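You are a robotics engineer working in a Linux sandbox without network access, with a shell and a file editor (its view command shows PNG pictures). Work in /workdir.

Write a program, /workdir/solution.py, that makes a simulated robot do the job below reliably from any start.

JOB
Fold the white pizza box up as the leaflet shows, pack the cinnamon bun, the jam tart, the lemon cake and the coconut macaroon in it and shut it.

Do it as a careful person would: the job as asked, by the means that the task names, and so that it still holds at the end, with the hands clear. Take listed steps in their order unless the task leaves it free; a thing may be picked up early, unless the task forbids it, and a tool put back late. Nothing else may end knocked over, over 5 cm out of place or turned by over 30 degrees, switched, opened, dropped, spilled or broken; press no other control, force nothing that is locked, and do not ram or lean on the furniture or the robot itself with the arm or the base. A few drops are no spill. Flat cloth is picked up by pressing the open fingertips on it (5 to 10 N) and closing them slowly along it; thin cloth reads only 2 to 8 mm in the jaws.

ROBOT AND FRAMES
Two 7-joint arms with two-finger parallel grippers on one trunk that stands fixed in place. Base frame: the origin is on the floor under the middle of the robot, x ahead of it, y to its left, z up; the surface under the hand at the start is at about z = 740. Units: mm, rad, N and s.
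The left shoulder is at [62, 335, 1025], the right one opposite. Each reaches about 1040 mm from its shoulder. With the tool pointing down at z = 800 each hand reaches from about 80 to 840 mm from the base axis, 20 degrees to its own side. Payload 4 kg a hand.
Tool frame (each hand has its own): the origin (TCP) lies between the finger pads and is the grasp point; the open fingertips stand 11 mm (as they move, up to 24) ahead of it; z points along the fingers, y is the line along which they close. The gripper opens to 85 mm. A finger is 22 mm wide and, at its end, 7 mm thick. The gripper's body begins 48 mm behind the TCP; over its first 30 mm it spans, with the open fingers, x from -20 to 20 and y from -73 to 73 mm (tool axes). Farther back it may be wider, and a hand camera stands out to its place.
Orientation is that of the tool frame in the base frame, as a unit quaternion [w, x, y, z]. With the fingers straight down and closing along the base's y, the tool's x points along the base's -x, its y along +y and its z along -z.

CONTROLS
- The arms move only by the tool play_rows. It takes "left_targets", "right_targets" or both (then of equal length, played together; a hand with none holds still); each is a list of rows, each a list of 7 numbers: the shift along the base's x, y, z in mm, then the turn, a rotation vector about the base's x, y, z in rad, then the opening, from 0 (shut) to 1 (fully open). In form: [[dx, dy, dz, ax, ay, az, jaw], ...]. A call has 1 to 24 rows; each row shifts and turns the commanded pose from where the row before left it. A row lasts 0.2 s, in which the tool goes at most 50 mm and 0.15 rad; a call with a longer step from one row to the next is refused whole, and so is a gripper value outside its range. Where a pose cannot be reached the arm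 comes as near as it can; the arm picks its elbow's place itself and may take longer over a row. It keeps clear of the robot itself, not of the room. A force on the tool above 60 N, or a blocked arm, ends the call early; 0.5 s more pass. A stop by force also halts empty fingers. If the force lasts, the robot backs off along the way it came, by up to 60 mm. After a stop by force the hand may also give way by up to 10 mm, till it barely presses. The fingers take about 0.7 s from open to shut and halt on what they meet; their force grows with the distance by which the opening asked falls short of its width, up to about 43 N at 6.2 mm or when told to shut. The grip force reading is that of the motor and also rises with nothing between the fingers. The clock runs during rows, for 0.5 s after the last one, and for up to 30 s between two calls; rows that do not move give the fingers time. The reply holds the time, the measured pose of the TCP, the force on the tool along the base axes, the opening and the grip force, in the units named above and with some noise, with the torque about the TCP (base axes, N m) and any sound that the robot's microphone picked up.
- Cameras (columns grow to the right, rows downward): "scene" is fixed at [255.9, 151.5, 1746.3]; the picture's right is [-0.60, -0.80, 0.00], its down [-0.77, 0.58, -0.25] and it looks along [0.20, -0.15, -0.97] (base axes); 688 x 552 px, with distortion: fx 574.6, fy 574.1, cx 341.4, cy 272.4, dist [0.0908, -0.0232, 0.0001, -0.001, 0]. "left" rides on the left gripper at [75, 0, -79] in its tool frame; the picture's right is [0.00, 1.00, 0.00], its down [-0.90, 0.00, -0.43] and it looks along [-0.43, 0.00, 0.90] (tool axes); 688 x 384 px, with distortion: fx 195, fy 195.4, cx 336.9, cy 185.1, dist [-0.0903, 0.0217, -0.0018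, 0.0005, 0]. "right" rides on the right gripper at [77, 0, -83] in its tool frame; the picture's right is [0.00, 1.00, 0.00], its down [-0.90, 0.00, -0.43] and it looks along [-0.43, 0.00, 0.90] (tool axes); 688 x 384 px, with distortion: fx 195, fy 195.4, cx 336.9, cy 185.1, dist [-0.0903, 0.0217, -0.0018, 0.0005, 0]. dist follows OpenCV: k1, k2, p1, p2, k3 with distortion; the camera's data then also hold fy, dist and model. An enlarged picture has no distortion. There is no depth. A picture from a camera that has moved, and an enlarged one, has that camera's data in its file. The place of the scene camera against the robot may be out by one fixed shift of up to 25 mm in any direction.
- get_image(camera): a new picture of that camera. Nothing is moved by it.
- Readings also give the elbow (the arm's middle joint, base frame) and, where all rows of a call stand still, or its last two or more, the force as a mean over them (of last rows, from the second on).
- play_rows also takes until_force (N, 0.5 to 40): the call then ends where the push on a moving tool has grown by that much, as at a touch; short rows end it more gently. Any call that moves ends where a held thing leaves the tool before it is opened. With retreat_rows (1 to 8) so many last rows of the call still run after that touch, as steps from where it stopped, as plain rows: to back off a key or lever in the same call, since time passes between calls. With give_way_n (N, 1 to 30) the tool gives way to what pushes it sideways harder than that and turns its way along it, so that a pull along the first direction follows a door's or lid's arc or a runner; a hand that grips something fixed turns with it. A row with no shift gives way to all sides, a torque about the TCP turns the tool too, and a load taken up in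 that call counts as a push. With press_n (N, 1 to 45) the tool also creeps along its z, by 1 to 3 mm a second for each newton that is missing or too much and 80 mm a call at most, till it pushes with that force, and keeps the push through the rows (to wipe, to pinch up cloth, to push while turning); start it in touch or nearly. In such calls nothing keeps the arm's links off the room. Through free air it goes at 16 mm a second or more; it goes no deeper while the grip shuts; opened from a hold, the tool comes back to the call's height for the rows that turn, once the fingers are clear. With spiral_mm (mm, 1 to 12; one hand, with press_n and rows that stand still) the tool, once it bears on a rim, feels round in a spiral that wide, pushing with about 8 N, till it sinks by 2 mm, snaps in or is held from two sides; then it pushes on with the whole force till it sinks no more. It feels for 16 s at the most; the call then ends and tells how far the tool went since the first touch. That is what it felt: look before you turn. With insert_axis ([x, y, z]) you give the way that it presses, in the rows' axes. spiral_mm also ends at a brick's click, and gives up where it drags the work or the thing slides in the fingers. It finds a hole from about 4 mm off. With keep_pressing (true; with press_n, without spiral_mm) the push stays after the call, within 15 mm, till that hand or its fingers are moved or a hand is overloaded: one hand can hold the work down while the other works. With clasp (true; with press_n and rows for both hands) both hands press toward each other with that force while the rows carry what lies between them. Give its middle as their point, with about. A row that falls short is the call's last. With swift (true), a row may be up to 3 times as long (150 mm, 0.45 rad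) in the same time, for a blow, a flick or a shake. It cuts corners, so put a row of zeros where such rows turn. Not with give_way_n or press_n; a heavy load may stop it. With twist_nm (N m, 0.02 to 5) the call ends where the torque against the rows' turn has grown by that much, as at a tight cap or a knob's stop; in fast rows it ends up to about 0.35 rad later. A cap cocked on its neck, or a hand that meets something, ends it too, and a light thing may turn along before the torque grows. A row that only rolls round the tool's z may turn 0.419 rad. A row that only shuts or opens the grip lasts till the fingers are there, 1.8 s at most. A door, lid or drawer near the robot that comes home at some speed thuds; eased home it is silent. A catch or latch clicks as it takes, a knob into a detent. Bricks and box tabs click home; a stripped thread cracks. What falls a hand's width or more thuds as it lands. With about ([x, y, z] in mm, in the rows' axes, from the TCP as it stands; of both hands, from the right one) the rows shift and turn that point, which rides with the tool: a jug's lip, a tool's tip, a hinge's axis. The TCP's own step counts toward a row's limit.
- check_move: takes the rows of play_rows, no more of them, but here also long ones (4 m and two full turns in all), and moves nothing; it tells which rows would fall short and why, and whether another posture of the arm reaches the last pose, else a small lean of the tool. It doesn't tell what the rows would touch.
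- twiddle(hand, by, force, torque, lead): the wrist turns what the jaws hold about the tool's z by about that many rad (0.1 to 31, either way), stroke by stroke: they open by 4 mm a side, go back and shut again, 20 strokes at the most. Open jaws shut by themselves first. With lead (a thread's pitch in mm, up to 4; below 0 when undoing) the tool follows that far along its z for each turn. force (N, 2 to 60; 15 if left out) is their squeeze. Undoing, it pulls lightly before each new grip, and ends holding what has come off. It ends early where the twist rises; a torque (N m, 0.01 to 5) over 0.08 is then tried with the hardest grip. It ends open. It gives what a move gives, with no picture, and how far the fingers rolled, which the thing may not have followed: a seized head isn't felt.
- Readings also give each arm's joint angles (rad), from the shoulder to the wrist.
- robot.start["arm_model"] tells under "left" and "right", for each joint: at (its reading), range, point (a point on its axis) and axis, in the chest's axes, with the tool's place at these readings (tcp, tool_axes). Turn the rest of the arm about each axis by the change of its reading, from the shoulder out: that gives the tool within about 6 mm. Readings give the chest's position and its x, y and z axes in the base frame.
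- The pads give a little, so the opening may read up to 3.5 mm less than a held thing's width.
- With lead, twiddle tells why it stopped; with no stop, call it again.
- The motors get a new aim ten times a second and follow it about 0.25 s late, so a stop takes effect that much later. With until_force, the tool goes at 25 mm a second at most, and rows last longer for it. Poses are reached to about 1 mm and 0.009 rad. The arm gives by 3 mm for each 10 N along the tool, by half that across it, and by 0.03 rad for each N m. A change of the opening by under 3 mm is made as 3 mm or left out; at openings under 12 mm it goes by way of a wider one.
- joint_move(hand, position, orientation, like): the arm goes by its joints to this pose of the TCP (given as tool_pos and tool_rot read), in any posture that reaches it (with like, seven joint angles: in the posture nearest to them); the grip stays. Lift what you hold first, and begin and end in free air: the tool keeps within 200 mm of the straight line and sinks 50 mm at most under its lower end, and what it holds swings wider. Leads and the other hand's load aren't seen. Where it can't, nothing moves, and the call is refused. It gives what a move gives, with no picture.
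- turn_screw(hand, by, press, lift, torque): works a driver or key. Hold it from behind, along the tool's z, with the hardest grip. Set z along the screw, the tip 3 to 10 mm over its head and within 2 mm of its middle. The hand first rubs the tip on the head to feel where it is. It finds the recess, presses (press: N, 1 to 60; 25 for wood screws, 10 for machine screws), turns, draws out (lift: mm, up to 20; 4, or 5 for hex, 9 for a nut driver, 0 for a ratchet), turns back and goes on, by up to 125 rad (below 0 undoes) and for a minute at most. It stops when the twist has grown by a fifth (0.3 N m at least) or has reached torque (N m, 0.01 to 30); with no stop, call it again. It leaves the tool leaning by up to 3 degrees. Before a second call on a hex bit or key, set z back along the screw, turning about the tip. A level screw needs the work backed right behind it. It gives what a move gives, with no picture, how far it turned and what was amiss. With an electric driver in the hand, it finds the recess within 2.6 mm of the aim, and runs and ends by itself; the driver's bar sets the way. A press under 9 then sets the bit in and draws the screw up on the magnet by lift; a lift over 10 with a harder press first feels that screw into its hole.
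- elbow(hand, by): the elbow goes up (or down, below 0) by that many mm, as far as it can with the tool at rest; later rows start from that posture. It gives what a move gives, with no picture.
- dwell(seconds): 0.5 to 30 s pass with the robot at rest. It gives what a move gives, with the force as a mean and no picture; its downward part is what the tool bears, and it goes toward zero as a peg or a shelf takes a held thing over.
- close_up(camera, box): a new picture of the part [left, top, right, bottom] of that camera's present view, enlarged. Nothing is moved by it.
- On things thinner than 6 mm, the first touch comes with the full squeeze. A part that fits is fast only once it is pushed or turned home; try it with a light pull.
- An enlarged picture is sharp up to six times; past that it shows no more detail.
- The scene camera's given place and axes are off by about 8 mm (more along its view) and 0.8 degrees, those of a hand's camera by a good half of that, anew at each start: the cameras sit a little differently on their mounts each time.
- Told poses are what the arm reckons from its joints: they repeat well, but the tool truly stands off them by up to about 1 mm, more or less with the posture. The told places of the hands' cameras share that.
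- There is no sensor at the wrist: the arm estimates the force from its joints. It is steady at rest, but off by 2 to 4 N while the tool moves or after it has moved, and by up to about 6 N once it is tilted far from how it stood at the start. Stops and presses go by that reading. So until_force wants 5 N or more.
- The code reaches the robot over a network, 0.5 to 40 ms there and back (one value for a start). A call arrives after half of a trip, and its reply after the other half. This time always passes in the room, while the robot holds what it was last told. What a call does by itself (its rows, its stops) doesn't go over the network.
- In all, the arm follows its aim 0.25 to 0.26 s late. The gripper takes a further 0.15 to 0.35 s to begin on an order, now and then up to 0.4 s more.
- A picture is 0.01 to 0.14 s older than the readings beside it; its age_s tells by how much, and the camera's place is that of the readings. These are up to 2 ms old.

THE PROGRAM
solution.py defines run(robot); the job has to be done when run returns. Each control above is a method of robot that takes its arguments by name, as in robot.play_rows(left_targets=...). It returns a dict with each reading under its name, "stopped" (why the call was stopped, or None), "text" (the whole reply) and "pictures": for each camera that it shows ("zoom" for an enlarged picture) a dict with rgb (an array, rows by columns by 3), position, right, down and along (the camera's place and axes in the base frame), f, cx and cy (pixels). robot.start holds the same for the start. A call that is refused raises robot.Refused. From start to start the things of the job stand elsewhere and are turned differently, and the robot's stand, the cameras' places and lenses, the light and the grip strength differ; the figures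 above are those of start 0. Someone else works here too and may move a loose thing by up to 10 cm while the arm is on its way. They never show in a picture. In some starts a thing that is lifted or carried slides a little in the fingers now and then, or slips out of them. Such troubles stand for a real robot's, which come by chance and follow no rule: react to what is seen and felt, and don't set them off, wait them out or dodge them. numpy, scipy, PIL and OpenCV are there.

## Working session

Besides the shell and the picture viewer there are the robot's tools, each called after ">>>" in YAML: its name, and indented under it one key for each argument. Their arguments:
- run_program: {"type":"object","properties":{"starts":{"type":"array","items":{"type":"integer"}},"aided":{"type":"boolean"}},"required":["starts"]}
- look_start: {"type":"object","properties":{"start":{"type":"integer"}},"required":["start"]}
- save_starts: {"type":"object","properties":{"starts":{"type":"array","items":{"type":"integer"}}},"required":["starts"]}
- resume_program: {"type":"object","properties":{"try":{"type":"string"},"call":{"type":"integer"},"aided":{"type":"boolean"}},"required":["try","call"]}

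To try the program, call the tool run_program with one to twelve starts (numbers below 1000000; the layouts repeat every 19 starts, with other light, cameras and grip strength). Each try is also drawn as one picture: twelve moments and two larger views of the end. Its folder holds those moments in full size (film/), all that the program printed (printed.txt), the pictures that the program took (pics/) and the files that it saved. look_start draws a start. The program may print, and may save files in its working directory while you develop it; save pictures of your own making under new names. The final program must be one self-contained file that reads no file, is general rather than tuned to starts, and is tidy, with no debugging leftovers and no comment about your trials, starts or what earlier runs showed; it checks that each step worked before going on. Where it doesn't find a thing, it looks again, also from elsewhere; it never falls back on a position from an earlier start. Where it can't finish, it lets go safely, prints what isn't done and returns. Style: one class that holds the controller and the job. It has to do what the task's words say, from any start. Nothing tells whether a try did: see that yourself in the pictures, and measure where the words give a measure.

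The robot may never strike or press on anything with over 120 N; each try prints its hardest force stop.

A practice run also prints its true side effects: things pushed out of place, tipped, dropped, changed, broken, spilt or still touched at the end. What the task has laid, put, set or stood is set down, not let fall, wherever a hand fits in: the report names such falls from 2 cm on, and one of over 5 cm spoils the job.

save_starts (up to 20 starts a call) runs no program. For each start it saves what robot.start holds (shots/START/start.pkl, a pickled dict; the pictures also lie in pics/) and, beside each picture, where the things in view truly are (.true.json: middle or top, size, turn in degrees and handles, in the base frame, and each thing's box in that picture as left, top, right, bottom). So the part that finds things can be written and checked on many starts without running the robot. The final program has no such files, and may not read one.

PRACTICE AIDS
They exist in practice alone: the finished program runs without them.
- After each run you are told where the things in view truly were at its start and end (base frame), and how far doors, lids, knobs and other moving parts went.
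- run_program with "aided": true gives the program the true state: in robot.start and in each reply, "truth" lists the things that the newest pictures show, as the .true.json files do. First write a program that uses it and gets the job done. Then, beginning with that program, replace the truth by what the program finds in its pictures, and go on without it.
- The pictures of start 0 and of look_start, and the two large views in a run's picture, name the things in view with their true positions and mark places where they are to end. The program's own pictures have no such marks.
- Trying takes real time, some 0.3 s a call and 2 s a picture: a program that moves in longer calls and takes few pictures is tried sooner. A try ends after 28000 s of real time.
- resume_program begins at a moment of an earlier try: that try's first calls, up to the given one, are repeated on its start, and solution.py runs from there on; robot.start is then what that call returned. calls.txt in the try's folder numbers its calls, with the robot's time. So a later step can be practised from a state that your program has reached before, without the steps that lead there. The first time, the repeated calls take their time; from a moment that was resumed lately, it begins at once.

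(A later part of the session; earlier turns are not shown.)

>>> run_program:
  starts: [3002,3003,3004,3005,3006,3007,3008,3009,3010,3011]
  aided: true

```text
start 3002: the program ran to its end; ended at 932 s after 526 calls; force stops 0; side effects: none; picture: runs/090_start3002/film.png
truly, at the start (base frame, mm): white pizza box middle [530.0, -80.0, 741.0], turned 164.0 degrees; cinnamon bun middle [423.0, 157.0, 759.0], turned 9.0 degrees; white pizza box inside top [529.0, -82.0, 743.0], turned 164.0 degrees; jam tart middle [506.0, 171.0, 759.0], turned 89.0 degrees; lemon cake middle [410.0, 240.0, 760.0], turned 169.0 degrees; coconut macaroon middle [492.0, 253.0, 761.0], turned -111.0 degrees; white pizza box back wall middle [501.0, -183.0, 741.0], turned to -0.0 degrees (shut 90.0, open 0.0); white pizza box left back ear middle [598.0, -209.0, 741.0], turned to 0.0 degrees (shut 90.0, open 0.0); white pizza box left side middle [627.0, -108.0, 741.0], turned to -0.0 degrees (shut 90.0, open 0.0); white pizza box right back ear middle [404.0, -155.0, 741.0], turned to 0.0 degrees (shut 90.0, open 0.0); white pizza box right side middle [432.0, -53.0, 741.0], turned to -0.0 degrees (shut 90.0, open 0.0); white pizza box lid middle [474.0, -280.0, 741.0], turned to 0.0 degrees (shut 90.0, open 0.0); white pizza box front wall middle [558.0, 22.0, 741.0], turned to -0.0 degrees (shut 90.0, open 0.0); white pizza box left lid wing middle [560.0, -307.0, 741.0], turned to 0.0 degrees (shut 90.0, open 0.0); white pizza box right lid wing middle [385.0, -258.0, 741.0], turned to 0.0 degrees (shut 90.0, open 0.0); white pizza box left front ear middle [656.0, -4.0, 741.0], turned to -0.0 degrees (shut 90.0, open 0.0)
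truly, at the end (base frame, mm): white pizza box middle [506.0, -73.0, 741.0], turned -179.0 degrees; cinnamon bun middle [535.0, -103.0, 753.0], turned 9.0 degrees; white pizza box inside top [506.0, -75.0, 743.0], turned -179.0 degrees; jam tart middle [478.0, -47.0, 753.0], turned 91.0 degrees; lemon cake middle [479.0, -102.0, 754.0], turned 169.0 degrees; coconut macaroon middle [531.0, -46.0, 755.0], turned -111.0 degrees; small cake board middle [458.0, 205.0, 744.0], turned -171.0 degrees; white pizza box right back ear middle [459.0, -151.0, 766.0], turned to 92.6 degrees (shut 90.0, open 0.0); white pizza box back wall middle [507.0, -155.0, 766.0], turned to 87.7 degrees (shut 90.0, open 0.0)
truly, parts that move: white pizza box back wall turns from 90 (shut) to 0 (open) degrees: -0 at the start, -0.2 to 90.6 on the way, 87.7 at the end; white pizza box left back ear turns from 90 (shut) to 0 (open) degrees: 0 at the start, -74.4 to 162.1 on the way, 92.5 at the end; white pizza box left side turns from 90 (shut) to 0 (open) degrees: -0 at the start, -0 to 159.6 on the way, 90.2 at the end; white pizza box right back ear turns from 90 (shut) to 0 (open) degrees: 0 at the start, -76.5 to 165.3 on the way, 92.6 at the end; white pizza box right side turns from 90 (shut) to 0 (open) degrees: -0 at the start, -0 to 160.3 on the way, 90.9 at the end; white pizza box lid turns from 90 (shut) to 0 (open) degrees: 0 at the start, -1.5 to 92.1 on the way, 92.1 at the end; white pizza box front wall turns from 90 (shut) to 0 (open) degrees: -0 at the start, -0 to 91.5 on the way, 89.4 at the end; white pizza box left lid wing turns from 90 (shut) to 0 (open) degrees: 0 at the start, 0 to 169.9 on the way, 99.1 at the end

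start 3003: the program ran to its end; ended at 941 s after 526 calls; force stops 0; side effects: none; picture: runs/090_start3003/film.png
truly, at the start (base frame, mm): white pizza box middle [403.0, -196.0, 741.0], turned -173.0 degrees; cinnamon bun middle [508.0, 32.0, 759.0], turned 8.0 degrees; white pizza box inside top [404.0, -198.0, 743.0], turned -173.0 degrees; jam tart middle [591.0, 43.0, 759.0], turned 88.0 degrees; lemon cake middle [497.0, 115.0, 760.0], turned 168.0 degrees; coconut macaroon middle [580.0, 126.0, 761.0], turned -112.0 degrees; small cake board middle [544.0, 79.0, 744.0], turned -172.0 degrees; white pizza box left back ear middle [516.0, -289.0, 741.0], turned to 0.0 degrees (shut 90.0, open 0.0); white pizza box left side middle [504.0, -184.0, 741.0], turned to -0.0 degrees (shut 90.0, open 0.0); white pizza box back wall middle [416.0, -302.0, 741.0], turned to -0.0 degrees (shut 90.0, open 0.0); white pizza box left lid wing middle [519.0, -394.0, 741.0], turned to 0.0 degrees (shut 90.0, open 0.0); white pizza box lid middle [428.0, -402.0, 741.0], turned to 0.0 degrees (shut 90.0, open 0.0); white pizza box right back ear middle [316.0, -314.0, 741.0], turned to 0.0 degrees (shut 90.0, open 0.0); white pizza box left front ear middle [491.0, -78.0, 741.0], turned to -0.0 degrees (shut 90.0, open 0.0); white pizza box right side middle [303.0, -209.0, 741.0], turned to 0.0 degrees (shut 90.0, open 0.0); white pizza box front wall middle [391.0, -91.0, 741.0], turned to -0.0 degrees (shut 90.0, open 0.0)
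truly, at the end (base frame, mm): white pizza box middle [498.0, -152.0, 741.0], turned -177.0 degrees; cinnamon bun middle [529.0, -179.0, 753.0], turned 20.0 degrees; white pizza box inside top [498.0, -154.0, 743.0], turned -177.0 degrees; jam tart middle [468.0, -128.0, 753.0], turned 99.0 degrees; lemon cake middle [472.0, -184.0, 754.0], turned -179.0 degrees; coconut macaroon middle [525.0, -122.0, 755.0], turned -100.0 degrees; white pizza box right back ear middle [454.0, -233.0, 766.0], turned to 90.1 degrees (shut 90.0, open 0.0); white pizza box back wall middle [503.0, -235.0, 766.0], turned to 87.5 degrees (shut 90.0, open 0.0); white pizza box left back ear middle [551.0, -227.0, 766.0], turned to 91.7 degrees (shut 90.0, open 0.0); white pizza box right lid wing middle [428.0, -160.0, 773.0], turned to 94.9 degrees (shut 90.0, open 0.0); white pizza box lid middle [498.0, -159.0, 792.0], turned to 91.4 degrees (shut 90.0, open 0.0); white pizza box right side middle [422.0, -157.0, 766.0], turned to 89.8 degrees (shut 90.0, open 0.0); white pizza box left lid wing middle [568.0, -152.0, 773.0], turned to 97.9 degrees (shut 90.0, open 0.0)
truly, parts that move: white pizza box left back ear turns from 90 (shut) to 0 (open) degrees: 0 at the start, -74.7 to 162.1 on the way, 91.7 at the end; white pizza box left side turns from 90 (shut) to 0 (open) degrees: -0 at the start, -0 to 159.7 on the way, 90.1 at the end; white pizza box back wall turns from 90 (shut) to 0 (open) degrees: -0 at the start, -0.5 to 90.5 on the way, 87.5 at the end; white pizza box left lid wing turns from 90 (shut) to 0 (open) degrees: 0 at the start, 0 to 167.7 on the way, 97.9 at the end; white pizza box lid turns from 90 (shut) to 0 (open) degrees: 0 at the start, -1.4 to 91.4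 on the way, 91.4 at the end; white pizza box right back ear turns from 90 (shut) to 0 (open) degrees: 0 at the start, -75.4 to 159.2 on the way, 90.1 at the end; white pizza box left front ear turns from 90 (shut) to 0 (open) degrees: -0 at the start, -74.7 to 149.4 on the way, 89.6 at the end; white pizza box right side turns from 90 (shut) to 0 (open) degrees: 0 at the start, 0 to 159.9 on the way, 89.8 at the end

start 3004: the program ran to its end; ended at 886 s after 513 calls; force stops 0; side effects: none; picture: runs/090_start3004/film.png
truly, at the start (base frame, mm): white pizza box middle [507.0, -249.0, 741.0], turned -168.0 degrees; cinnamon bun middle [438.0, 136.0, 759.0], turned -15.0 degrees; white pizza box inside top [507.0, -251.0, 743.0], turned -168.0 degrees; jam tart middle [519.0, 115.0, 759.0], turned 65.0 degrees; lemon cake middle [459.0, 218.0, 760.0], turned 145.0 degrees; coconut macaroon middle [540.0, 196.0, 761.0], turned -135.0 degrees; small cake board middle [489.0, 166.0, 744.0], turned 165.0 degrees; white pizza box right side middle [408.0, -271.0, 741.0], turned to -0.0 degrees (shut 90.0, open 0.0); white pizza box front wall middle [484.0, -145.0, 741.0], turned to -0.0 degrees (shut 90.0, open 0.0); white pizza box back wall middle [529.0, -353.0, 741.0], turned to -0.0 degrees (shut 90.0, open 0.0); white pizza box left side middle [606.0, -228.0, 741.0], turned to -0.0 degrees (shut 90.0, open 0.0); white pizza box wall top middle [478.0, -118.0, 741.0], turned to -0.0 degrees (shut 90.0, open 0.0); white pizza box right front ear middle [385.0, -166.0, 741.0], turned to -0.0 degrees (shut 90.0, open 0.0); white pizza box right back ear middle [430.0, -374.0, 741.0], turned to 0.0 degrees (shut 90.0, open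 0.0); white pizza box inner wall middle [472.0, -91.0, 741.0], turned to 0.0 degrees (shut 90.0, open 0.0); white pizza box left front ear middle [583.0, -123.0, 741.0], turned to -0.0 degrees (shut 90.0, open 0.0)
truly, at the end (base frame, mm): white pizza box middle [482.0, -58.0, 741.0], turned -178.0 degrees; cinnamon bun middle [511.0, -88.0, 753.0], turned -15.0 degrees; white pizza box inside top [482.0, -60.0, 743.0], turned -178.0 degrees; jam tart middle [454.0, -33.0, 753.0], turned 64.0 degrees; lemon cake middle [455.0, -89.0, 754.0], turned 145.0 degrees; coconut macaroon middle [509.0, -31.0, 755.0], turned -135.0 degrees; white pizza box right back ear middle [436.0, -137.0, 766.0], turned to 91.4 degrees (shut 90.0, open 0.0); small cake board middle [489.0, 166.0, 744.0], turned 165.0 degrees; white pizza box back wall middle [485.0, -141.0, 766.0], turned to 87.8 degrees (shut 90.0, open 0.0)
truly, parts that move: white pizza box right side turns from 90 (shut) to 0 (open) degrees: -0 at the start, -0 to 160.1 on the way, 89.9 at the end; white pizza box front wall turns from 90 (shut) to 0 (open) degrees: -0 at the start, -0 to 91 on the way, 89.4 at the end; white pizza box back wall turns from 90 (shut) to 0 (open) degrees: -0 at the start, -0.4 to 90.6 on the way, 87.8 at the end; white pizza box left side turns from 90 (shut) to 0 (open) degrees: -0 at the start, -0 to 159.9 on the way, 90.5 at the end; white pizza box wall top turns from 90 (shut) to 0 (open) degrees: -0 at the start, -3.4 to 97.4 on the way, 84.5 at the end; white pizza box right front ear turns from 90 (shut) to 0 (open) degrees: -0 at the start, -76 to 147.5 on the way, 89.6 at the end; white pizza box right back ear turns from 90 (shut) to 0 (open) degrees: 0 at the start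, -76 to 165.4 on the way, 91.4 at the end; white pizza box inner wall turns from 90 (shut) to 0 (open) degrees: 0 at the start, 0 to 108.6 on the way, 94.6 at the end

start 3005: the program ran to its end; ended at 958 s after 540 calls; force stops 0; side effects: none; picture: runs/090_start3005/film.png
truly, at the start (base frame, mm): white pizza box middle [499.0, -278.0, 741.0], turned 177.0 degrees; cinnamon bun middle [423.0, 219.0, 759.0], turned -113.0 degrees; white pizza box inside top [499.0, -279.0, 743.0], turned 177.0 degrees; jam tart middle [391.0, 142.0, 759.0], turned -33.0 degrees; lemon cake middle [501.0, 186.0, 760.0], turned 47.0 degrees; coconut macaroon middle [468.0, 109.0, 761.0], turned 127.0 degrees; white pizza box left side middle [600.0, -283.0, 741.0], turned to -0.0 degrees (shut 90.0, open 0.0); pizza box leaflet middle [730.0, -207.0, 873.0], turned -94.0 degrees; white pizza box front wall middle [505.0, -172.0, 742.0], turned to 0.0 degrees (shut 90.0, open 0.0); white pizza box left front ear middle [606.0, -176.0, 741.0], turned to -0.0 degrees (shut 90.0, open 0.0); white pizza box wall top middle [506.0, -144.0, 742.0], turned to -0.0 degrees (shut 90.0, open 0.0); small cake board middle [446.0, 164.0, 744.0], turned 67.0 degrees; white pizza box right side middle [398.0, -272.0, 741.0], turned to 0.0 degrees (shut 90.0, open 0.0); white pizza box back wall middle [493.0, -384.0, 742.0], turned to 0.3 degrees (shut 90.0, open 0.0); white pizza box inner wall middle [508.0, -116.0, 742.0], turned to -0.0 degrees (shut 90.0, open 0.0); white pizza box left back ear middle [594.0, -389.0, 741.0], turned to -0.0 degrees (shut 90.0, open 0.0)
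truly, at the end (base frame, mm): white pizza box middle [394.0, -246.0, 741.0], turned -168.0 degrees; cinnamon bun middle [429.0, -274.0, 753.0], turned -111.0 degrees; white pizza box inside top [395.0, -248.0, 743.0], turned -168.0 degrees; jam tart middle [361.0, -228.0, 753.0], turned -32.0 degrees; lemon cake middle [375.0, -280.0, 754.0], turned 46.0 degrees; coconut macaroon middle [416.0, -213.0, 755.0], turned 128.0 degrees; white pizza box right back ear middle [362.0, -333.0, 766.0], turned to 90.1 degrees (shut 90.0, open 0.0); white pizza box back wall middle [411.0, -327.0, 766.0], turned to 87.5 degrees (shut 90.0, open 0.0); white pizza box left back ear middle [458.0, -313.0, 766.0], turned to 91.2 degrees (shut 90.0, open 0.0); white pizza box lid middle [396.0, -253.0, 792.0], turned to 91.5 degrees (shut 90.0, open 0.0); white pizza box right lid wing middle [326.0, -264.0, 773.0], turned to 93.4 degrees (shut 90.0, open 0.0); white pizza box right side middle [319.0, -262.0, 766.0], turned to 90.2 degrees (shut 90.0, open 0.0); white pizza box left lid wing middle [464.0, -236.0, 773.0], turned to 95.3 degrees (shut 90.0, open 0.0); white pizza box left side middle [469.0, -231.0, 766.0], turned to 90.3 degrees (shut 90.0, open 0.0); white pizza box wall top middle [379.0, -169.0, 791.0], turned to 81.4 degrees (shut 90.0, open 0.0); small red t-shirt middle [672.0, -599.0, 769.0], its own corners (two of the hem, then the upper outer ends) [[594.0, -606.0, 741.0], [667.0, -598.0, 741.0], [722.0, -699.0, 741.0], [613.0, -524.0, 743.0]], the middle of its top edge [757.0, -623.0, 745.0], 22% lying open
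truly, parts that move: white pizza box left side turns from 90 (shut) to 0 (open) degrees: -0 at the start, -0 to 159.4 on the way, 90.3 at the end; white pizza box front wall turns from 90 (shut) to 0 (open) degrees: 0 at the start, 0 to 91.1 on the way, 89.5 at the end; white pizza box left front ear turns from 90 (shut) to 0 (open) degrees: -0 at the start, -73.9 to 149.1 on the way, 89.6 at the end; white pizza box wall top turns from 90 (shut) to 0 (open) degrees: -0 at the start, -1.3 to 98.4 on the way, 81.4 at the end; white pizza box right side turns from 90 (shut) to 0 (open) degrees: 0 at the start, 0 to 160.5 on the way, 90.2 at the end; white pizza box back wall turns from 90 (shut) to 0 (open) degrees: 0.3 at the start, -0.1 to 90.5 on the way, 87.5 at the end; white pizza box inner wall turns from 90 (shut) to 0 (open) degrees: -0 at the start, -1.7 to 100.5 on the way, 97.6 at the end; white pizza box left back ear turns from 90 (shut) to 0 (open) degrees: -0 at the start, -73.8 to 167 on the way, 91.2 at the end

start 3006: the program ran to its end; ended at 911 s after 521 calls; force stops 0; side effects: none; picture: runs/090_start3006/film.png
truly, at the start (base frame, mm): white pizza box middle [498.0, -174.0, 741.0], turned -167.0 degrees; cinnamon bun middle [625.0, 137.0, 759.0], turned 125.0 degrees; white pizza box inside top [499.0, -176.0, 743.0], turned -167.0 degrees; jam tart middle [577.0, 206.0, 759.0], turned -155.0 degrees; lemon cake middle [557.0, 89.0, 760.0], turned -75.0 degrees; coconut macaroon middle [508.0, 157.0, 761.0], turned 5.0 degrees; white pizza box back wall middle [522.0, -278.0, 741.0], turned to -0.0 degrees (shut 90.0, open 0.0); white pizza box right side middle [400.0, -196.0, 741.0], turned to -0.0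 degrees (shut 90.0, open 0.0); white pizza box right back ear middle [423.0, -299.0, 741.0], turned to 0.0 degrees (shut 90.0, open 0.0); white pizza box left side middle [597.0, -152.0, 741.0], turned to -0.0 degrees (shut 90.0, open 0.0); white pizza box left back ear middle [620.0, -255.0, 741.0], turned to 0.0 degrees (shut 90.0, open 0.0); small cake board middle [567.0, 147.0, 744.0], turned -55.0 degrees; white pizza box front wall middle [475.0, -70.0, 741.0], turned to -0.0 degrees (shut 90.0, open 0.0); white pizza box lid middle [544.0, -376.0, 741.0], turned to 0.0 degrees (shut 90.0, open 0.0); white pizza box right front ear middle [376.0, -91.0, 741.0], turned to -0.0 degrees (shut 90.0, open 0.0); white pizza box right lid wing middle [456.0, -399.0, 741.0], turned to 0.0 degrees (shut 90.0, open 0.0)
truly, at the end (base frame, mm): white pizza box middle [503.0, -63.0, 741.0], turned -178.0 degrees; cinnamon bun middle [532.0, -93.0, 753.0], turned 125.0 degrees; white pizza box inside top [503.0, -65.0, 743.0], turned -178.0 degrees; jam tart middle [475.0, -37.0, 753.0], turned -154.0 degrees; lemon cake middle [477.0, -93.0, 754.0], turned -72.0 degrees; coconut macaroon middle [528.0, -35.0, 755.0], turned 4.0 degrees; white pizza box right back ear middle [456.0, -143.0, 766.0], turned to 90.1 degrees (shut 90.0, open 0.0); white pizza box back wall middle [505.0, -146.0, 766.0], turned to 87.6 degrees (shut 90.0, open 0.0)
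truly, parts that move: white pizza box back wall turns from 90 (shut) to 0 (open) degrees: -0 at the start, -0.2 to 90.5 on the way, 87.6 at the end; white pizza box right side turns from 90 (shut) to 0 (open) degrees: -0 at the start, -0 to 160.3 on the way, 90.1 at the end; white pizza box right back ear turns from 90 (shut) to 0 (open) degrees: 0 at the start, -76.8 to 159.1 on the way, 90.1 at the end; white pizza box left side turns from 90 (shut) to 0 (open) degrees: -0 at the start, -0 to 159.7 on the way, 90.2 at the end; white pizza box left back ear turns from 90 (shut) to 0 (open) degrees: 0 at the start, -74.7 to 161.8 on the way, 90.6 at the end; white pizza box front wall turns from 90 (shut) to 0 (open) degrees: -0 at the start, -0 to 91 on the way, 89.4 at the end; white pizza box lid turns from 90 (shut) to 0 (open) degrees: 0 at the start, -1.5 to 93.3 on the way, 93.3 at the end; white pizza box right front ear turns from 90 (shut) to 0 (open) degrees: -0 at the start, -76.8 to 147.2 on the way, 89.6 at the end

start 3007: the program ran to its end; ended at 910 s after 520 calls; force stops 0; side effects: none; picture: runs/090_start3007/film.png
truly, at the start (base frame, mm): white pizza box middle [417.0, -92.0, 741.0], turned 160.0 degrees; cinnamon bun middle [390.0, 277.0, 759.0], turned 28.0 degrees; white pizza box inside top [417.0, -93.0, 743.0], turned 160.0 degrees; jam tart middle [465.0, 316.0, 759.0], turned 108.0 degrees; lemon cake middle [351.0, 351.0, 760.0], turned -172.0 degrees; coconut macaroon middle [425.0, 390.0, 761.0], turned -92.0 degrees; white pizza box right front ear middle [360.0, 44.0, 741.0], turned to -0.0 degrees (shut 90.0, open 0.0); white pizza box front wall middle [454.0, 8.0, 741.0], turned to -0.0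 degrees (shut 90.0, open 0.0); white pizza box right side middle [322.0, -57.0, 741.0], turned to -0.0 degrees (shut 90.0, open 0.0); white pizza box wall top middle [464.0, 34.0, 741.0], turned to -0.0 degrees (shut 90.0, open 0.0); white pizza box inner wall middle [473.0, 60.0, 741.0], turned to 0.0 degrees (shut 90.0, open 0.0); white pizza box left front ear middle [549.0, -26.0, 741.0], turned to -0.0 degrees (shut 90.0, open 0.0); small cake board middle [408.0, 333.0, 744.0], turned -152.0 degrees; white pizza box right back ear middle [286.0, -156.0, 741.0], turned to 0.0 degrees (shut 90.0, open 0.0); white pizza box left side middle [512.0, -127.0, 741.0], turned to -0.0 degrees (shut 90.0, open 0.0); white pizza box back wall middle [381.0, -192.0, 741.0], turned to -0.0 degrees (shut 90.0, open 0.0)
truly, at the end (base frame, mm): white pizza box middle [416.0, 100.0, 741.0], turned 176.0 degrees; cinnamon bun middle [442.0, 68.0, 753.0], turned 27.0 degrees; white pizza box inside top [416.0, 98.0, 743.0], turned 176.0 degrees; jam tart middle [391.0, 128.0, 753.0], turned 108.0 degrees; lemon cake middle [386.0, 72.0, 754.0], turned -173.0 degrees; coconut macaroon middle [445.0, 124.0, 755.0], turned -94.0 degrees; small cake board middle [408.0, 333.0, 744.0], turned -152.0 degrees; small red t-shirt middle [673.0, -451.0, 772.0], its own corners (two of the hem, then the upper outer ends) [[594.0, -455.0, 741.0], [666.0, -447.0, 741.0], [722.0, -549.0, 741.0], [618.0, -374.0, 741.0]], the middle of its top edge [757.0, -473.0, 745.0], 20% lying open; white pizza box wall top middle [422.0, 178.0, 790.0], turned to 91.9 degrees (shut 90.0, open 0.0); white pizza box front wall middle [422.0, 182.0, 766.0], turned to 89.4 degrees (shut 90.0, open 0.0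); white pizza box lid flap middle [422.0, 170.0, 773.0], turned to 88.0 degrees (shut 90.0, open 0.0); white pizza box inner wall middle [422.0, 174.0, 766.0], turned to 87.3 degrees (shut 90.0, open 0.0); white pizza box left front ear middle [469.0, 175.0, 766.0], turned to 89.6 degrees (shut 90.0, open 0.0)
truly, parts that move: white pizza box right front ear turns from 90 (shut) to 0 (open) degrees: -0 at the start, -76.1 to 148.5 on the way, 89.6 at the end; white pizza box front wall turns from 90 (shut) to 0 (open) degrees: -0 at the start, -0 to 91.2 on the way, 89.4 at the end; white pizza box right side turns from 90 (shut) to 0 (open) degrees: -0 at the start, -0 to 160.1 on the way, 90.2 at the end; white pizza box wall top turns from 90 (shut) to 0 (open) degrees: -0 at the start, -0 to 97.9 on the way, 91.9 at the end; white pizza box inner wall turns from 90 (shut) to 0 (open) degrees: 0 at the start, -2.9 to 108.8 on the way, 87.3 at the end; white pizza box left front ear turns from 90 (shut) to 0 (open) degrees: -0 at the start, -74.3 to 151.9 on the way, 89.6 at the end; white pizza box right back ear turns from 90 (shut) to 0 (open) degrees: 0 at the start, -76.1 to 161.6 on the way, 93.6 at the end; white pizza box left side turns from 90 (shut) to 0 (open) degrees: -0 at the start, -0 to 159.6 on the way, 90.1 at the end

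start 3008: the program ran to its end; ended at 904 s after 511 calls; force stops 0; side effects: none; picture: runs/090_start3008/film.png
truly, at the start (base frame, mm): white pizza box middle [588.0, -57.0, 741.0], turned 166.0 degrees; cinnamon bun middle [502.0, 245.0, 759.0], turned 13.0 degrees; white pizza box inside top [587.0, -59.0, 743.0], turned 166.0 degrees; jam tart middle [584.0, 264.0, 759.0], turned 93.0 degrees; lemon cake middle [483.0, 327.0, 760.0], turned 173.0 degrees; coconut macaroon middle [565.0, 346.0, 761.0], turned -107.0 degrees; white pizza box right side middle [489.0, -33.0, 741.0], turned to -0.0 degrees (shut 90.0, open 0.0); small cake board middle [533.0, 296.0, 744.0], turned -167.0 degrees; white pizza box right back ear middle [465.0, -136.0, 741.0], turned to 0.0 degrees (shut 90.0, open 0.0); white pizza box right front ear middle [515.0, 71.0, 741.0], turned to -0.0 degrees (shut 90.0, open 0.0); white pizza box back wall middle [563.0, -160.0, 741.0], turned to -0.0 degrees (shut 90.0, open 0.0); white pizza box front wall middle [613.0, 46.0, 741.0], turned to -0.0 degrees (shut 90.0, open 0.0); white pizza box right lid wing middle [450.0, -240.0, 741.0], turned to 0.0 degrees (shut 90.0, open 0.0); white pizza box wall top middle [619.0, 73.0, 741.0], turned to -0.0 degrees (shut 90.0, open 0.0); white pizza box lid middle [539.0, -258.0, 741.0], turned to 0.0 degrees (shut 90.0, open 0.0); white pizza box inner wall middle [626.0, 100.0, 741.0], turned to 0.0 degrees (shut 90.0, open 0.0)
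truly, at the end (base frame, mm): white pizza box middle [517.0, -44.0, 741.0], turned -179.0 degrees; cinnamon bun middle [545.0, -73.0, 753.0], turned 12.0 degrees; white pizza box inside top [517.0, -46.0, 743.0], turned -179.0 degrees; jam tart middle [488.0, -19.0, 753.0], turned 93.0 degrees; lemon cake middle [489.0, -75.0, 754.0], turned 173.0 degrees; coconut macaroon middle [541.0, -19.0, 755.0], turned -107.0 degrees; small cake board middle [533.0, 296.0, 744.0], turned -167.0 degrees; white pizza box right back ear middle [469.0, -123.0, 766.0], turned to 91.3 degrees (shut 90.0, open 0.0)
truly, parts that move: white pizza box right side turns from 90 (shut) to 0 (open) degrees: -0 at the start, -0 to 160.1 on the way, 90.1 at the end; white pizza box right back ear turns from 90 (shut) to 0 (open) degrees: 0 at the start, -76 to 158.1 on the way, 91.3 at the end; white pizza box right front ear turns from 90 (shut) to 0 (open) degrees: -0 at the start, -76.1 to 147.1 on the way, 89.6 at the end; white pizza box back wall turns from 90 (shut) to 0 (open) degrees: -0 at the start, -0.6 to 90.6 on the way, 87.6 at the end; white pizza box front wall turns from 90 (shut) to 0 (open) degrees: -0 at the start, -0 to 91.1 on the way, 89.4 at the end; white pizza box right lid wing turns from 90 (shut) to 0 (open) degrees: 0 at the start, 0 to 161.1 on the way, 94.2 at the end; white pizza box wall top turns from 90 (shut) to 0 (open) degrees: -0 at the start, -0.3 to 98.3 on the way, 92 at the end; white pizza box lid turns from 90 (shut) to 0 (open) degrees: 0 at the start, -1.5 to 92.6 on the way, 92.6 at the end

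start 3009: the program ran to its end; ended at 908 s after 520 calls; force stops 0; side effects: none; picture: runs/090_start3009/film.png
truly, at the start (base frame, mm): white pizza box middle [369.0, -206.0, 741.0], turned -146.0 degrees; cinnamon bun middle [333.0, 201.0, 759.0], turned -98.0 degrees; white pizza box inside top [370.0, -208.0, 743.0], turned -146.0 degrees; jam tart middle [321.0, 117.0, 759.0], turned -18.0 degrees; lemon cake middle [417.0, 189.0, 760.0], turned 62.0 degrees; coconut macaroon middle [404.0, 105.0, 761.0], turned 142.0 degrees; white pizza box left back ear middle [511.0, -238.0, 741.0], turned to 0.0 degrees (shut 90.0, open 0.0); small cake board middle [369.0, 153.0, 744.0], turned 82.0 degrees; white pizza box left side middle [453.0, -150.0, 741.0], turned to -0.0 degrees (shut 90.0, open 0.0); pizza box leaflet middle [729.0, -184.0, 873.0], turned -93.0 degrees; white pizza box back wall middle [427.0, -295.0, 741.0], turned to -0.0 degrees (shut 90.0, open 0.0); white pizza box left lid wing middle [561.0, -331.0, 741.0], turned to 0.0 degrees (shut 90.0, open 0.0); white pizza box left front ear middle [393.0, -61.0, 741.0], turned to -0.0 degrees (shut 90.0, open 0.0); white pizza box lid middle [483.0, -379.0, 741.0], turned to 0.0 degrees (shut 90.0, open 0.0); white pizza box front wall middle [310.0, -118.0, 741.0], turned to -0.0 degrees (shut 90.0, open 0.0); white pizza box right back ear middle [343.0, -350.0, 741.0], turned to 0.0 degrees (shut 90.0, open 0.0)
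truly, at the end (base frame, mm): white pizza box middle [400.0, -227.0, 741.0], turned -169.0 degrees; cinnamon bun middle [433.0, -251.0, 753.0], turned -98.0 degrees; white pizza box inside top [400.0, -228.0, 743.0], turned -169.0 degrees; jam tart middle [368.0, -207.0, 753.0], turned -29.0 degrees; lemon cake middle [377.0, -263.0, 754.0], turned 63.0 degrees; coconut macaroon middle [421.0, -196.0, 755.0], turned 141.0 degrees; white pizza box right back ear middle [367.0, -313.0, 766.0], turned to 90.1 degrees (shut 90.0, open 0.0); white pizza box back wall middle [416.0, -308.0, 766.0], turned to 87.5 degrees (shut 90.0, open 0.0); white pizza box left back ear middle [463.0, -293.0, 766.0], turned to 91.8 degrees (shut 90.0, open 0.0); white pizza box lid middle [401.0, -234.0, 793.0], turned to 90.9 degrees (shut 90.0, open 0.0); white pizza box right lid wing middle [332.0, -244.0, 774.0], turned to 95.1 degrees (shut 90.0, open 0.0); white pizza box right side middle [325.0, -242.0, 766.0], turned to 90.2 degrees (shut 90.0, open 0.0); white pizza box left lid wing middle [470.0, -216.0, 774.0], turned to 94.8 degrees (shut 90.0, open 0.0); small red t-shirt middle [673.0, -551.0, 772.0], its own corners (two of the hem, then the upper outer ends) [[594.0, -555.0, 741.0], [666.0, -547.0, 741.0], [722.0, -649.0, 741.0], [618.0, -474.0, 741.0]], the middle of its top edge [757.0, -573.0, 745.0], 20% lying open; white pizza box left side middle [475.0, -212.0, 766.0], turned to 90.3 degrees (shut 90.0, open 0.0); white pizza box wall top middle [385.0, -150.0, 791.0], turned to 82.2 degrees (shut 90.0, open 0.0)
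truly, parts that move: white pizza box left back ear turns from 90 (shut) to 0 (open) degrees: 0 at the start, -74 to 168.4 on the way, 91.8 at the end; white pizza box left side turns from 90 (shut) to 0 (open) degrees: -0 at the start, -0 to 159.5 on the way, 90.3 at the end; white pizza box back wall turns from 90 (shut) to 0 (open) degrees: -0 at the start, -0.2 to 90.5 on the way, 87.5 at the end; white pizza box left lid wing turns from 90 (shut) to 0 (open) degrees: 0 at the start, 0 to 162.4 on the way, 94.8 at the end; white pizza box left front ear turns from 90 (shut) to 0 (open) degrees: -0 at the start, -74.1 to 150.1 on the way, 89.6 at the end; white pizza box lid turns from 90 (shut) to 0 (open) degrees: 0 at the start, -1.6 to 90.9 on the way, 90.9 at the end; white pizza box front wall turns from 90 (shut) to 0 (open) degrees: -0 at the start, -0 to 91 on the way, 89.5 at the end; white pizza box right back ear turns from 90 (shut) to 0 (open) degrees: 0 at the start, -75.4 to 159 on the way, 90.1 at the end

start 3010: the program ran to its end; ended at 1008 s after 593 calls; force stops 0; side effects: none; picture: runs/090_start3010/film.png
truly, at the start (base frame, mm): white pizza box middle [619.0, -272.0, 741.0], turned 158.0 degrees; cinnamon bun middle [530.0, 26.0, 759.0], turned 48.0 degrees; white pizza box inside top [619.0, -274.0, 743.0], turned 158.0 degrees; jam tart middle [587.0, 88.0, 759.0], turned 128.0 degrees; lemon cake middle [468.0, 82.0, 760.0], turned -152.0 degrees; coconut macaroon middle [524.0, 144.0, 761.0], turned -72.0 degrees; white pizza box right side middle [525.0, -235.0, 741.0], turned to -0.0 degrees (shut 90.0, open 0.0); white pizza box right back ear middle [487.0, -333.0, 741.0], turned to 0.0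 degrees (shut 90.0, open 0.0); white pizza box right front ear middle [565.0, -135.0, 741.0], turned to -0.0 degrees (shut 90.0, open 0.0); small cake board middle [527.0, 85.0, 744.0], turned -132.0 degrees; white pizza box back wall middle [580.0, -371.0, 741.0], turned to -0.0 degrees (shut 90.0, open 0.0); white pizza box front wall middle [659.0, -173.0, 741.0], turned to -0.0 degrees (shut 90.0, open 0.0); white pizza box wall top middle [669.0, -147.0, 741.0], turned to -0.0 degrees (shut 90.0, open 0.0); white pizza box right lid wing middle [457.0, -434.0, 741.0], turned to 0.0 degrees (shut 90.0, open 0.0); white pizza box inner wall middle [679.0, -122.0, 741.0], turned to 0.0 degrees (shut 90.0, open 0.0); white pizza box lid middle [543.0, -465.0, 741.0], turned to 0.0 degrees (shut 90.0, open 0.0)
truly, at the end (base frame, mm): white pizza box middle [509.0, -144.0, 741.0], turned -169.0 degrees; cinnamon bun middle [543.0, -168.0, 753.0], turned 47.0 degrees; white pizza box inside top [510.0, -146.0, 743.0], turned -169.0 degrees; jam tart middle [477.0, -124.0, 753.0], turned 129.0 degrees; lemon cake middle [488.0, -179.0, 754.0], turned -152.0 degrees; coconut macaroon middle [531.0, -113.0, 755.0], turned -73.0 degrees; white pizza box right back ear middle [476.0, -226.0, 766.0], turned to 99.0 degrees (shut 90.0, open 0.0); white pizza box back wall middle [525.0, -225.0, 766.0], turned to 88.4 degrees (shut 90.0, open 0.0); white pizza box right lid wing middle [440.0, -161.0, 773.0], turned to 91.9 degrees (shut 90.0, open 0.0); white pizza box left back ear middle [572.0, -208.0, 766.0], turned to 97.4 degrees (shut 90.0, open 0.0); white pizza box right side middle [434.0, -159.0, 766.0], turned to 90.3 degrees (shut 90.0, open 0.0); white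 pizza box lid middle [511.0, -150.0, 792.0], turned to 90.3 degrees (shut 90.0, open 0.0)
truly, parts that move: white pizza box right side turns from 90 (shut) to 0 (open) degrees: -0 at the start, -0 to 160.2 on the way, 90.3 at the end; white pizza box right back ear turns from 90 (shut) to 0 (open) degrees: 0 at the start, -76.2 to 171.3 on the way, 99 at the end; white pizza box right front ear turns from 90 (shut) to 0 (open) degrees: -0 at the start, -76.2 to 150.9 on the way, 89.6 at the end; white pizza box back wall turns from 90 (shut) to 0 (open) degrees: -0 at the start, -0.6 to 90.8 on the way, 88.4 at the end; white pizza box front wall turns from 90 (shut) to 0 (open) degrees: -0 at the start, -0 to 90.9 on the way, 89.5 at the end; white pizza box wall top turns from 90 (shut) to 0 (open) degrees: -0 at the start, -0 to 98.2 on the way, 81.8 at the end; white pizza box right lid wing turns from 90 (shut) to 0 (open) degrees: 0 at the start, 0 to 157.5 on the way, 91.9 at the end; white pizza box inner wall turns from 90 (shut) to 0 (open) degrees: 0 at the start, -3.8 to 109.4 on the way, 97.3 at the end

start 3011: the program ran to its end; ended at 945 s after 543 calls; force stops 0; side effects: none; picture: runs/090_start3011/film.png
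truly, at the start (base frame, mm): white pizza box middle [399.0, -257.0, 741.0], turned 161.0 degrees; cinnamon bun middle [447.0, 43.0, 759.0], turned 69.0 degrees; white pizza box inside top [399.0, -259.0, 743.0], turned 161.0 degrees; jam tart middle [477.0, 122.0, 759.0], turned 149.0 degrees; lemon cake middle [368.0, 74.0, 760.0], turned -131.0 degrees; coconut macaroon middle [399.0, 152.0, 761.0], turned -51.0 degrees; small cake board middle [423.0, 98.0, 744.0], turned -111.0 degrees; white pizza box left side middle [495.0, -290.0, 741.0], turned to -0.0 degrees (shut 90.0, open 0.0); white pizza box left front ear middle [530.0, -189.0, 741.0], turned to -0.0 degrees (shut 90.0, open 0.0); white pizza box left back ear middle [460.0, -390.0, 741.0], turned to 0.0 degrees (shut 90.0, open 0.0); white pizza box front wall middle [434.0, -157.0, 741.0], turned to -0.0 degrees (shut 90.0, open 0.0); white pizza box back wall middle [364.0, -357.0, 741.0], turned to -0.0 degrees (shut 90.0, open 0.0); white pizza box wall top middle [443.0, -130.0, 741.0], turned to -0.0 degrees (shut 90.0, open 0.0); white pizza box right side middle [304.0, -224.0, 741.0], turned to -0.0 degrees (shut 90.0, open 0.0); white pizza box inner wall middle [452.0, -104.0, 741.0], turned to 0.0 degrees (shut 90.0, open 0.0); pizza box leaflet middle [739.0, -200.0, 873.0], turned -97.0 degrees
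truly, at the end (base frame, mm): white pizza box middle [424.0, -250.0, 741.0], turned -171.0 degrees; cinnamon bun middle [455.0, -276.0, 753.0], turned 69.0 degrees; white pizza box inside top [424.0, -252.0, 743.0], turned -171.0 degrees; jam tart middle [392.0, -229.0, 753.0], turned 151.0 degrees; lemon cake middle [401.0, -284.0, 754.0], turned -131.0 degrees; coconut macaroon middle [446.0, -221.0, 755.0], turned -51.0 degrees; white pizza box right back ear middle [388.0, -334.0, 766.0], turned to 91.3 degrees (shut 90.0, open 0.0); white pizza box back wall middle [437.0, -332.0, 766.0], turned to 87.5 degrees (shut 90.0, open 0.0); white pizza box left back ear middle [484.0, -319.0, 766.0], turned to 91.7 degrees (shut 90.0, open 0.0); white pizza box lid middle [425.0, -257.0, 792.0], turned to 91.5 degrees (shut 90.0, open 0.0); white pizza box right lid wing middle [354.0, -265.0, 773.0], turned to 93.2 degrees (shut 90.0, open 0.0); white pizza box right side middle [348.0, -262.0, 766.0], turned to 90.4 degrees (shut 90.0, open 0.0); white pizza box left lid wing middle [493.0, -243.0, 773.0], turned to 97.7 degrees (shut 90.0, open 0.0); white pizza box left side middle [499.0, -238.0, 766.0], turned to 90.8 degrees (shut 90.0, open 0.0); white pizza box wall top middle [411.0, -173.0, 791.0], turned to 86.2 degrees (shut 90.0, open 0.0); white pizza box lid flap middle [413.0, -181.0, 773.0], turned to 88.0 degrees (shut 90.0, open 0.0)
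truly, parts that move: white pizza box left side turns from 90 (shut) to 0 (open) degrees: -0 at the start, -0 to 159.8 on the way, 90.8 at the end; white pizza box left front ear turns from 90 (shut) to 0 (open) degrees: -0 at the start, -75 to 152.9 on the way, 89.6 at the end; white pizza box left back ear turns from 90 (shut) to 0 (open) degrees: 0 at the start, -75 to 164.6 on the way, 91.7 at the end; white pizza box front wall turns from 90 (shut) to 0 (open) degrees: -0 at the start, -0 to 91.2 on the way, 89.4 at the end; white pizza box back wall turns from 90 (shut) to 0 (open) degrees: -0 at the start, -0.7 to 90.7 on the way, 87.5 at the end; white pizza box wall top turns from 90 (shut) to 0 (open) degrees: -0 at the start, -0 to 98.3 on the way, 86.2 at the end; white pizza box right side turns from 90 (shut) to 0 (open) degrees: -0 at the start, -0 to 160.8 on the way, 90.4 at the end; white pizza box inner wall turns from 90 (shut) to 0 (open) degrees: 0 at the start, -2.7 to 108.9 on the way, 92.9 at the end
```

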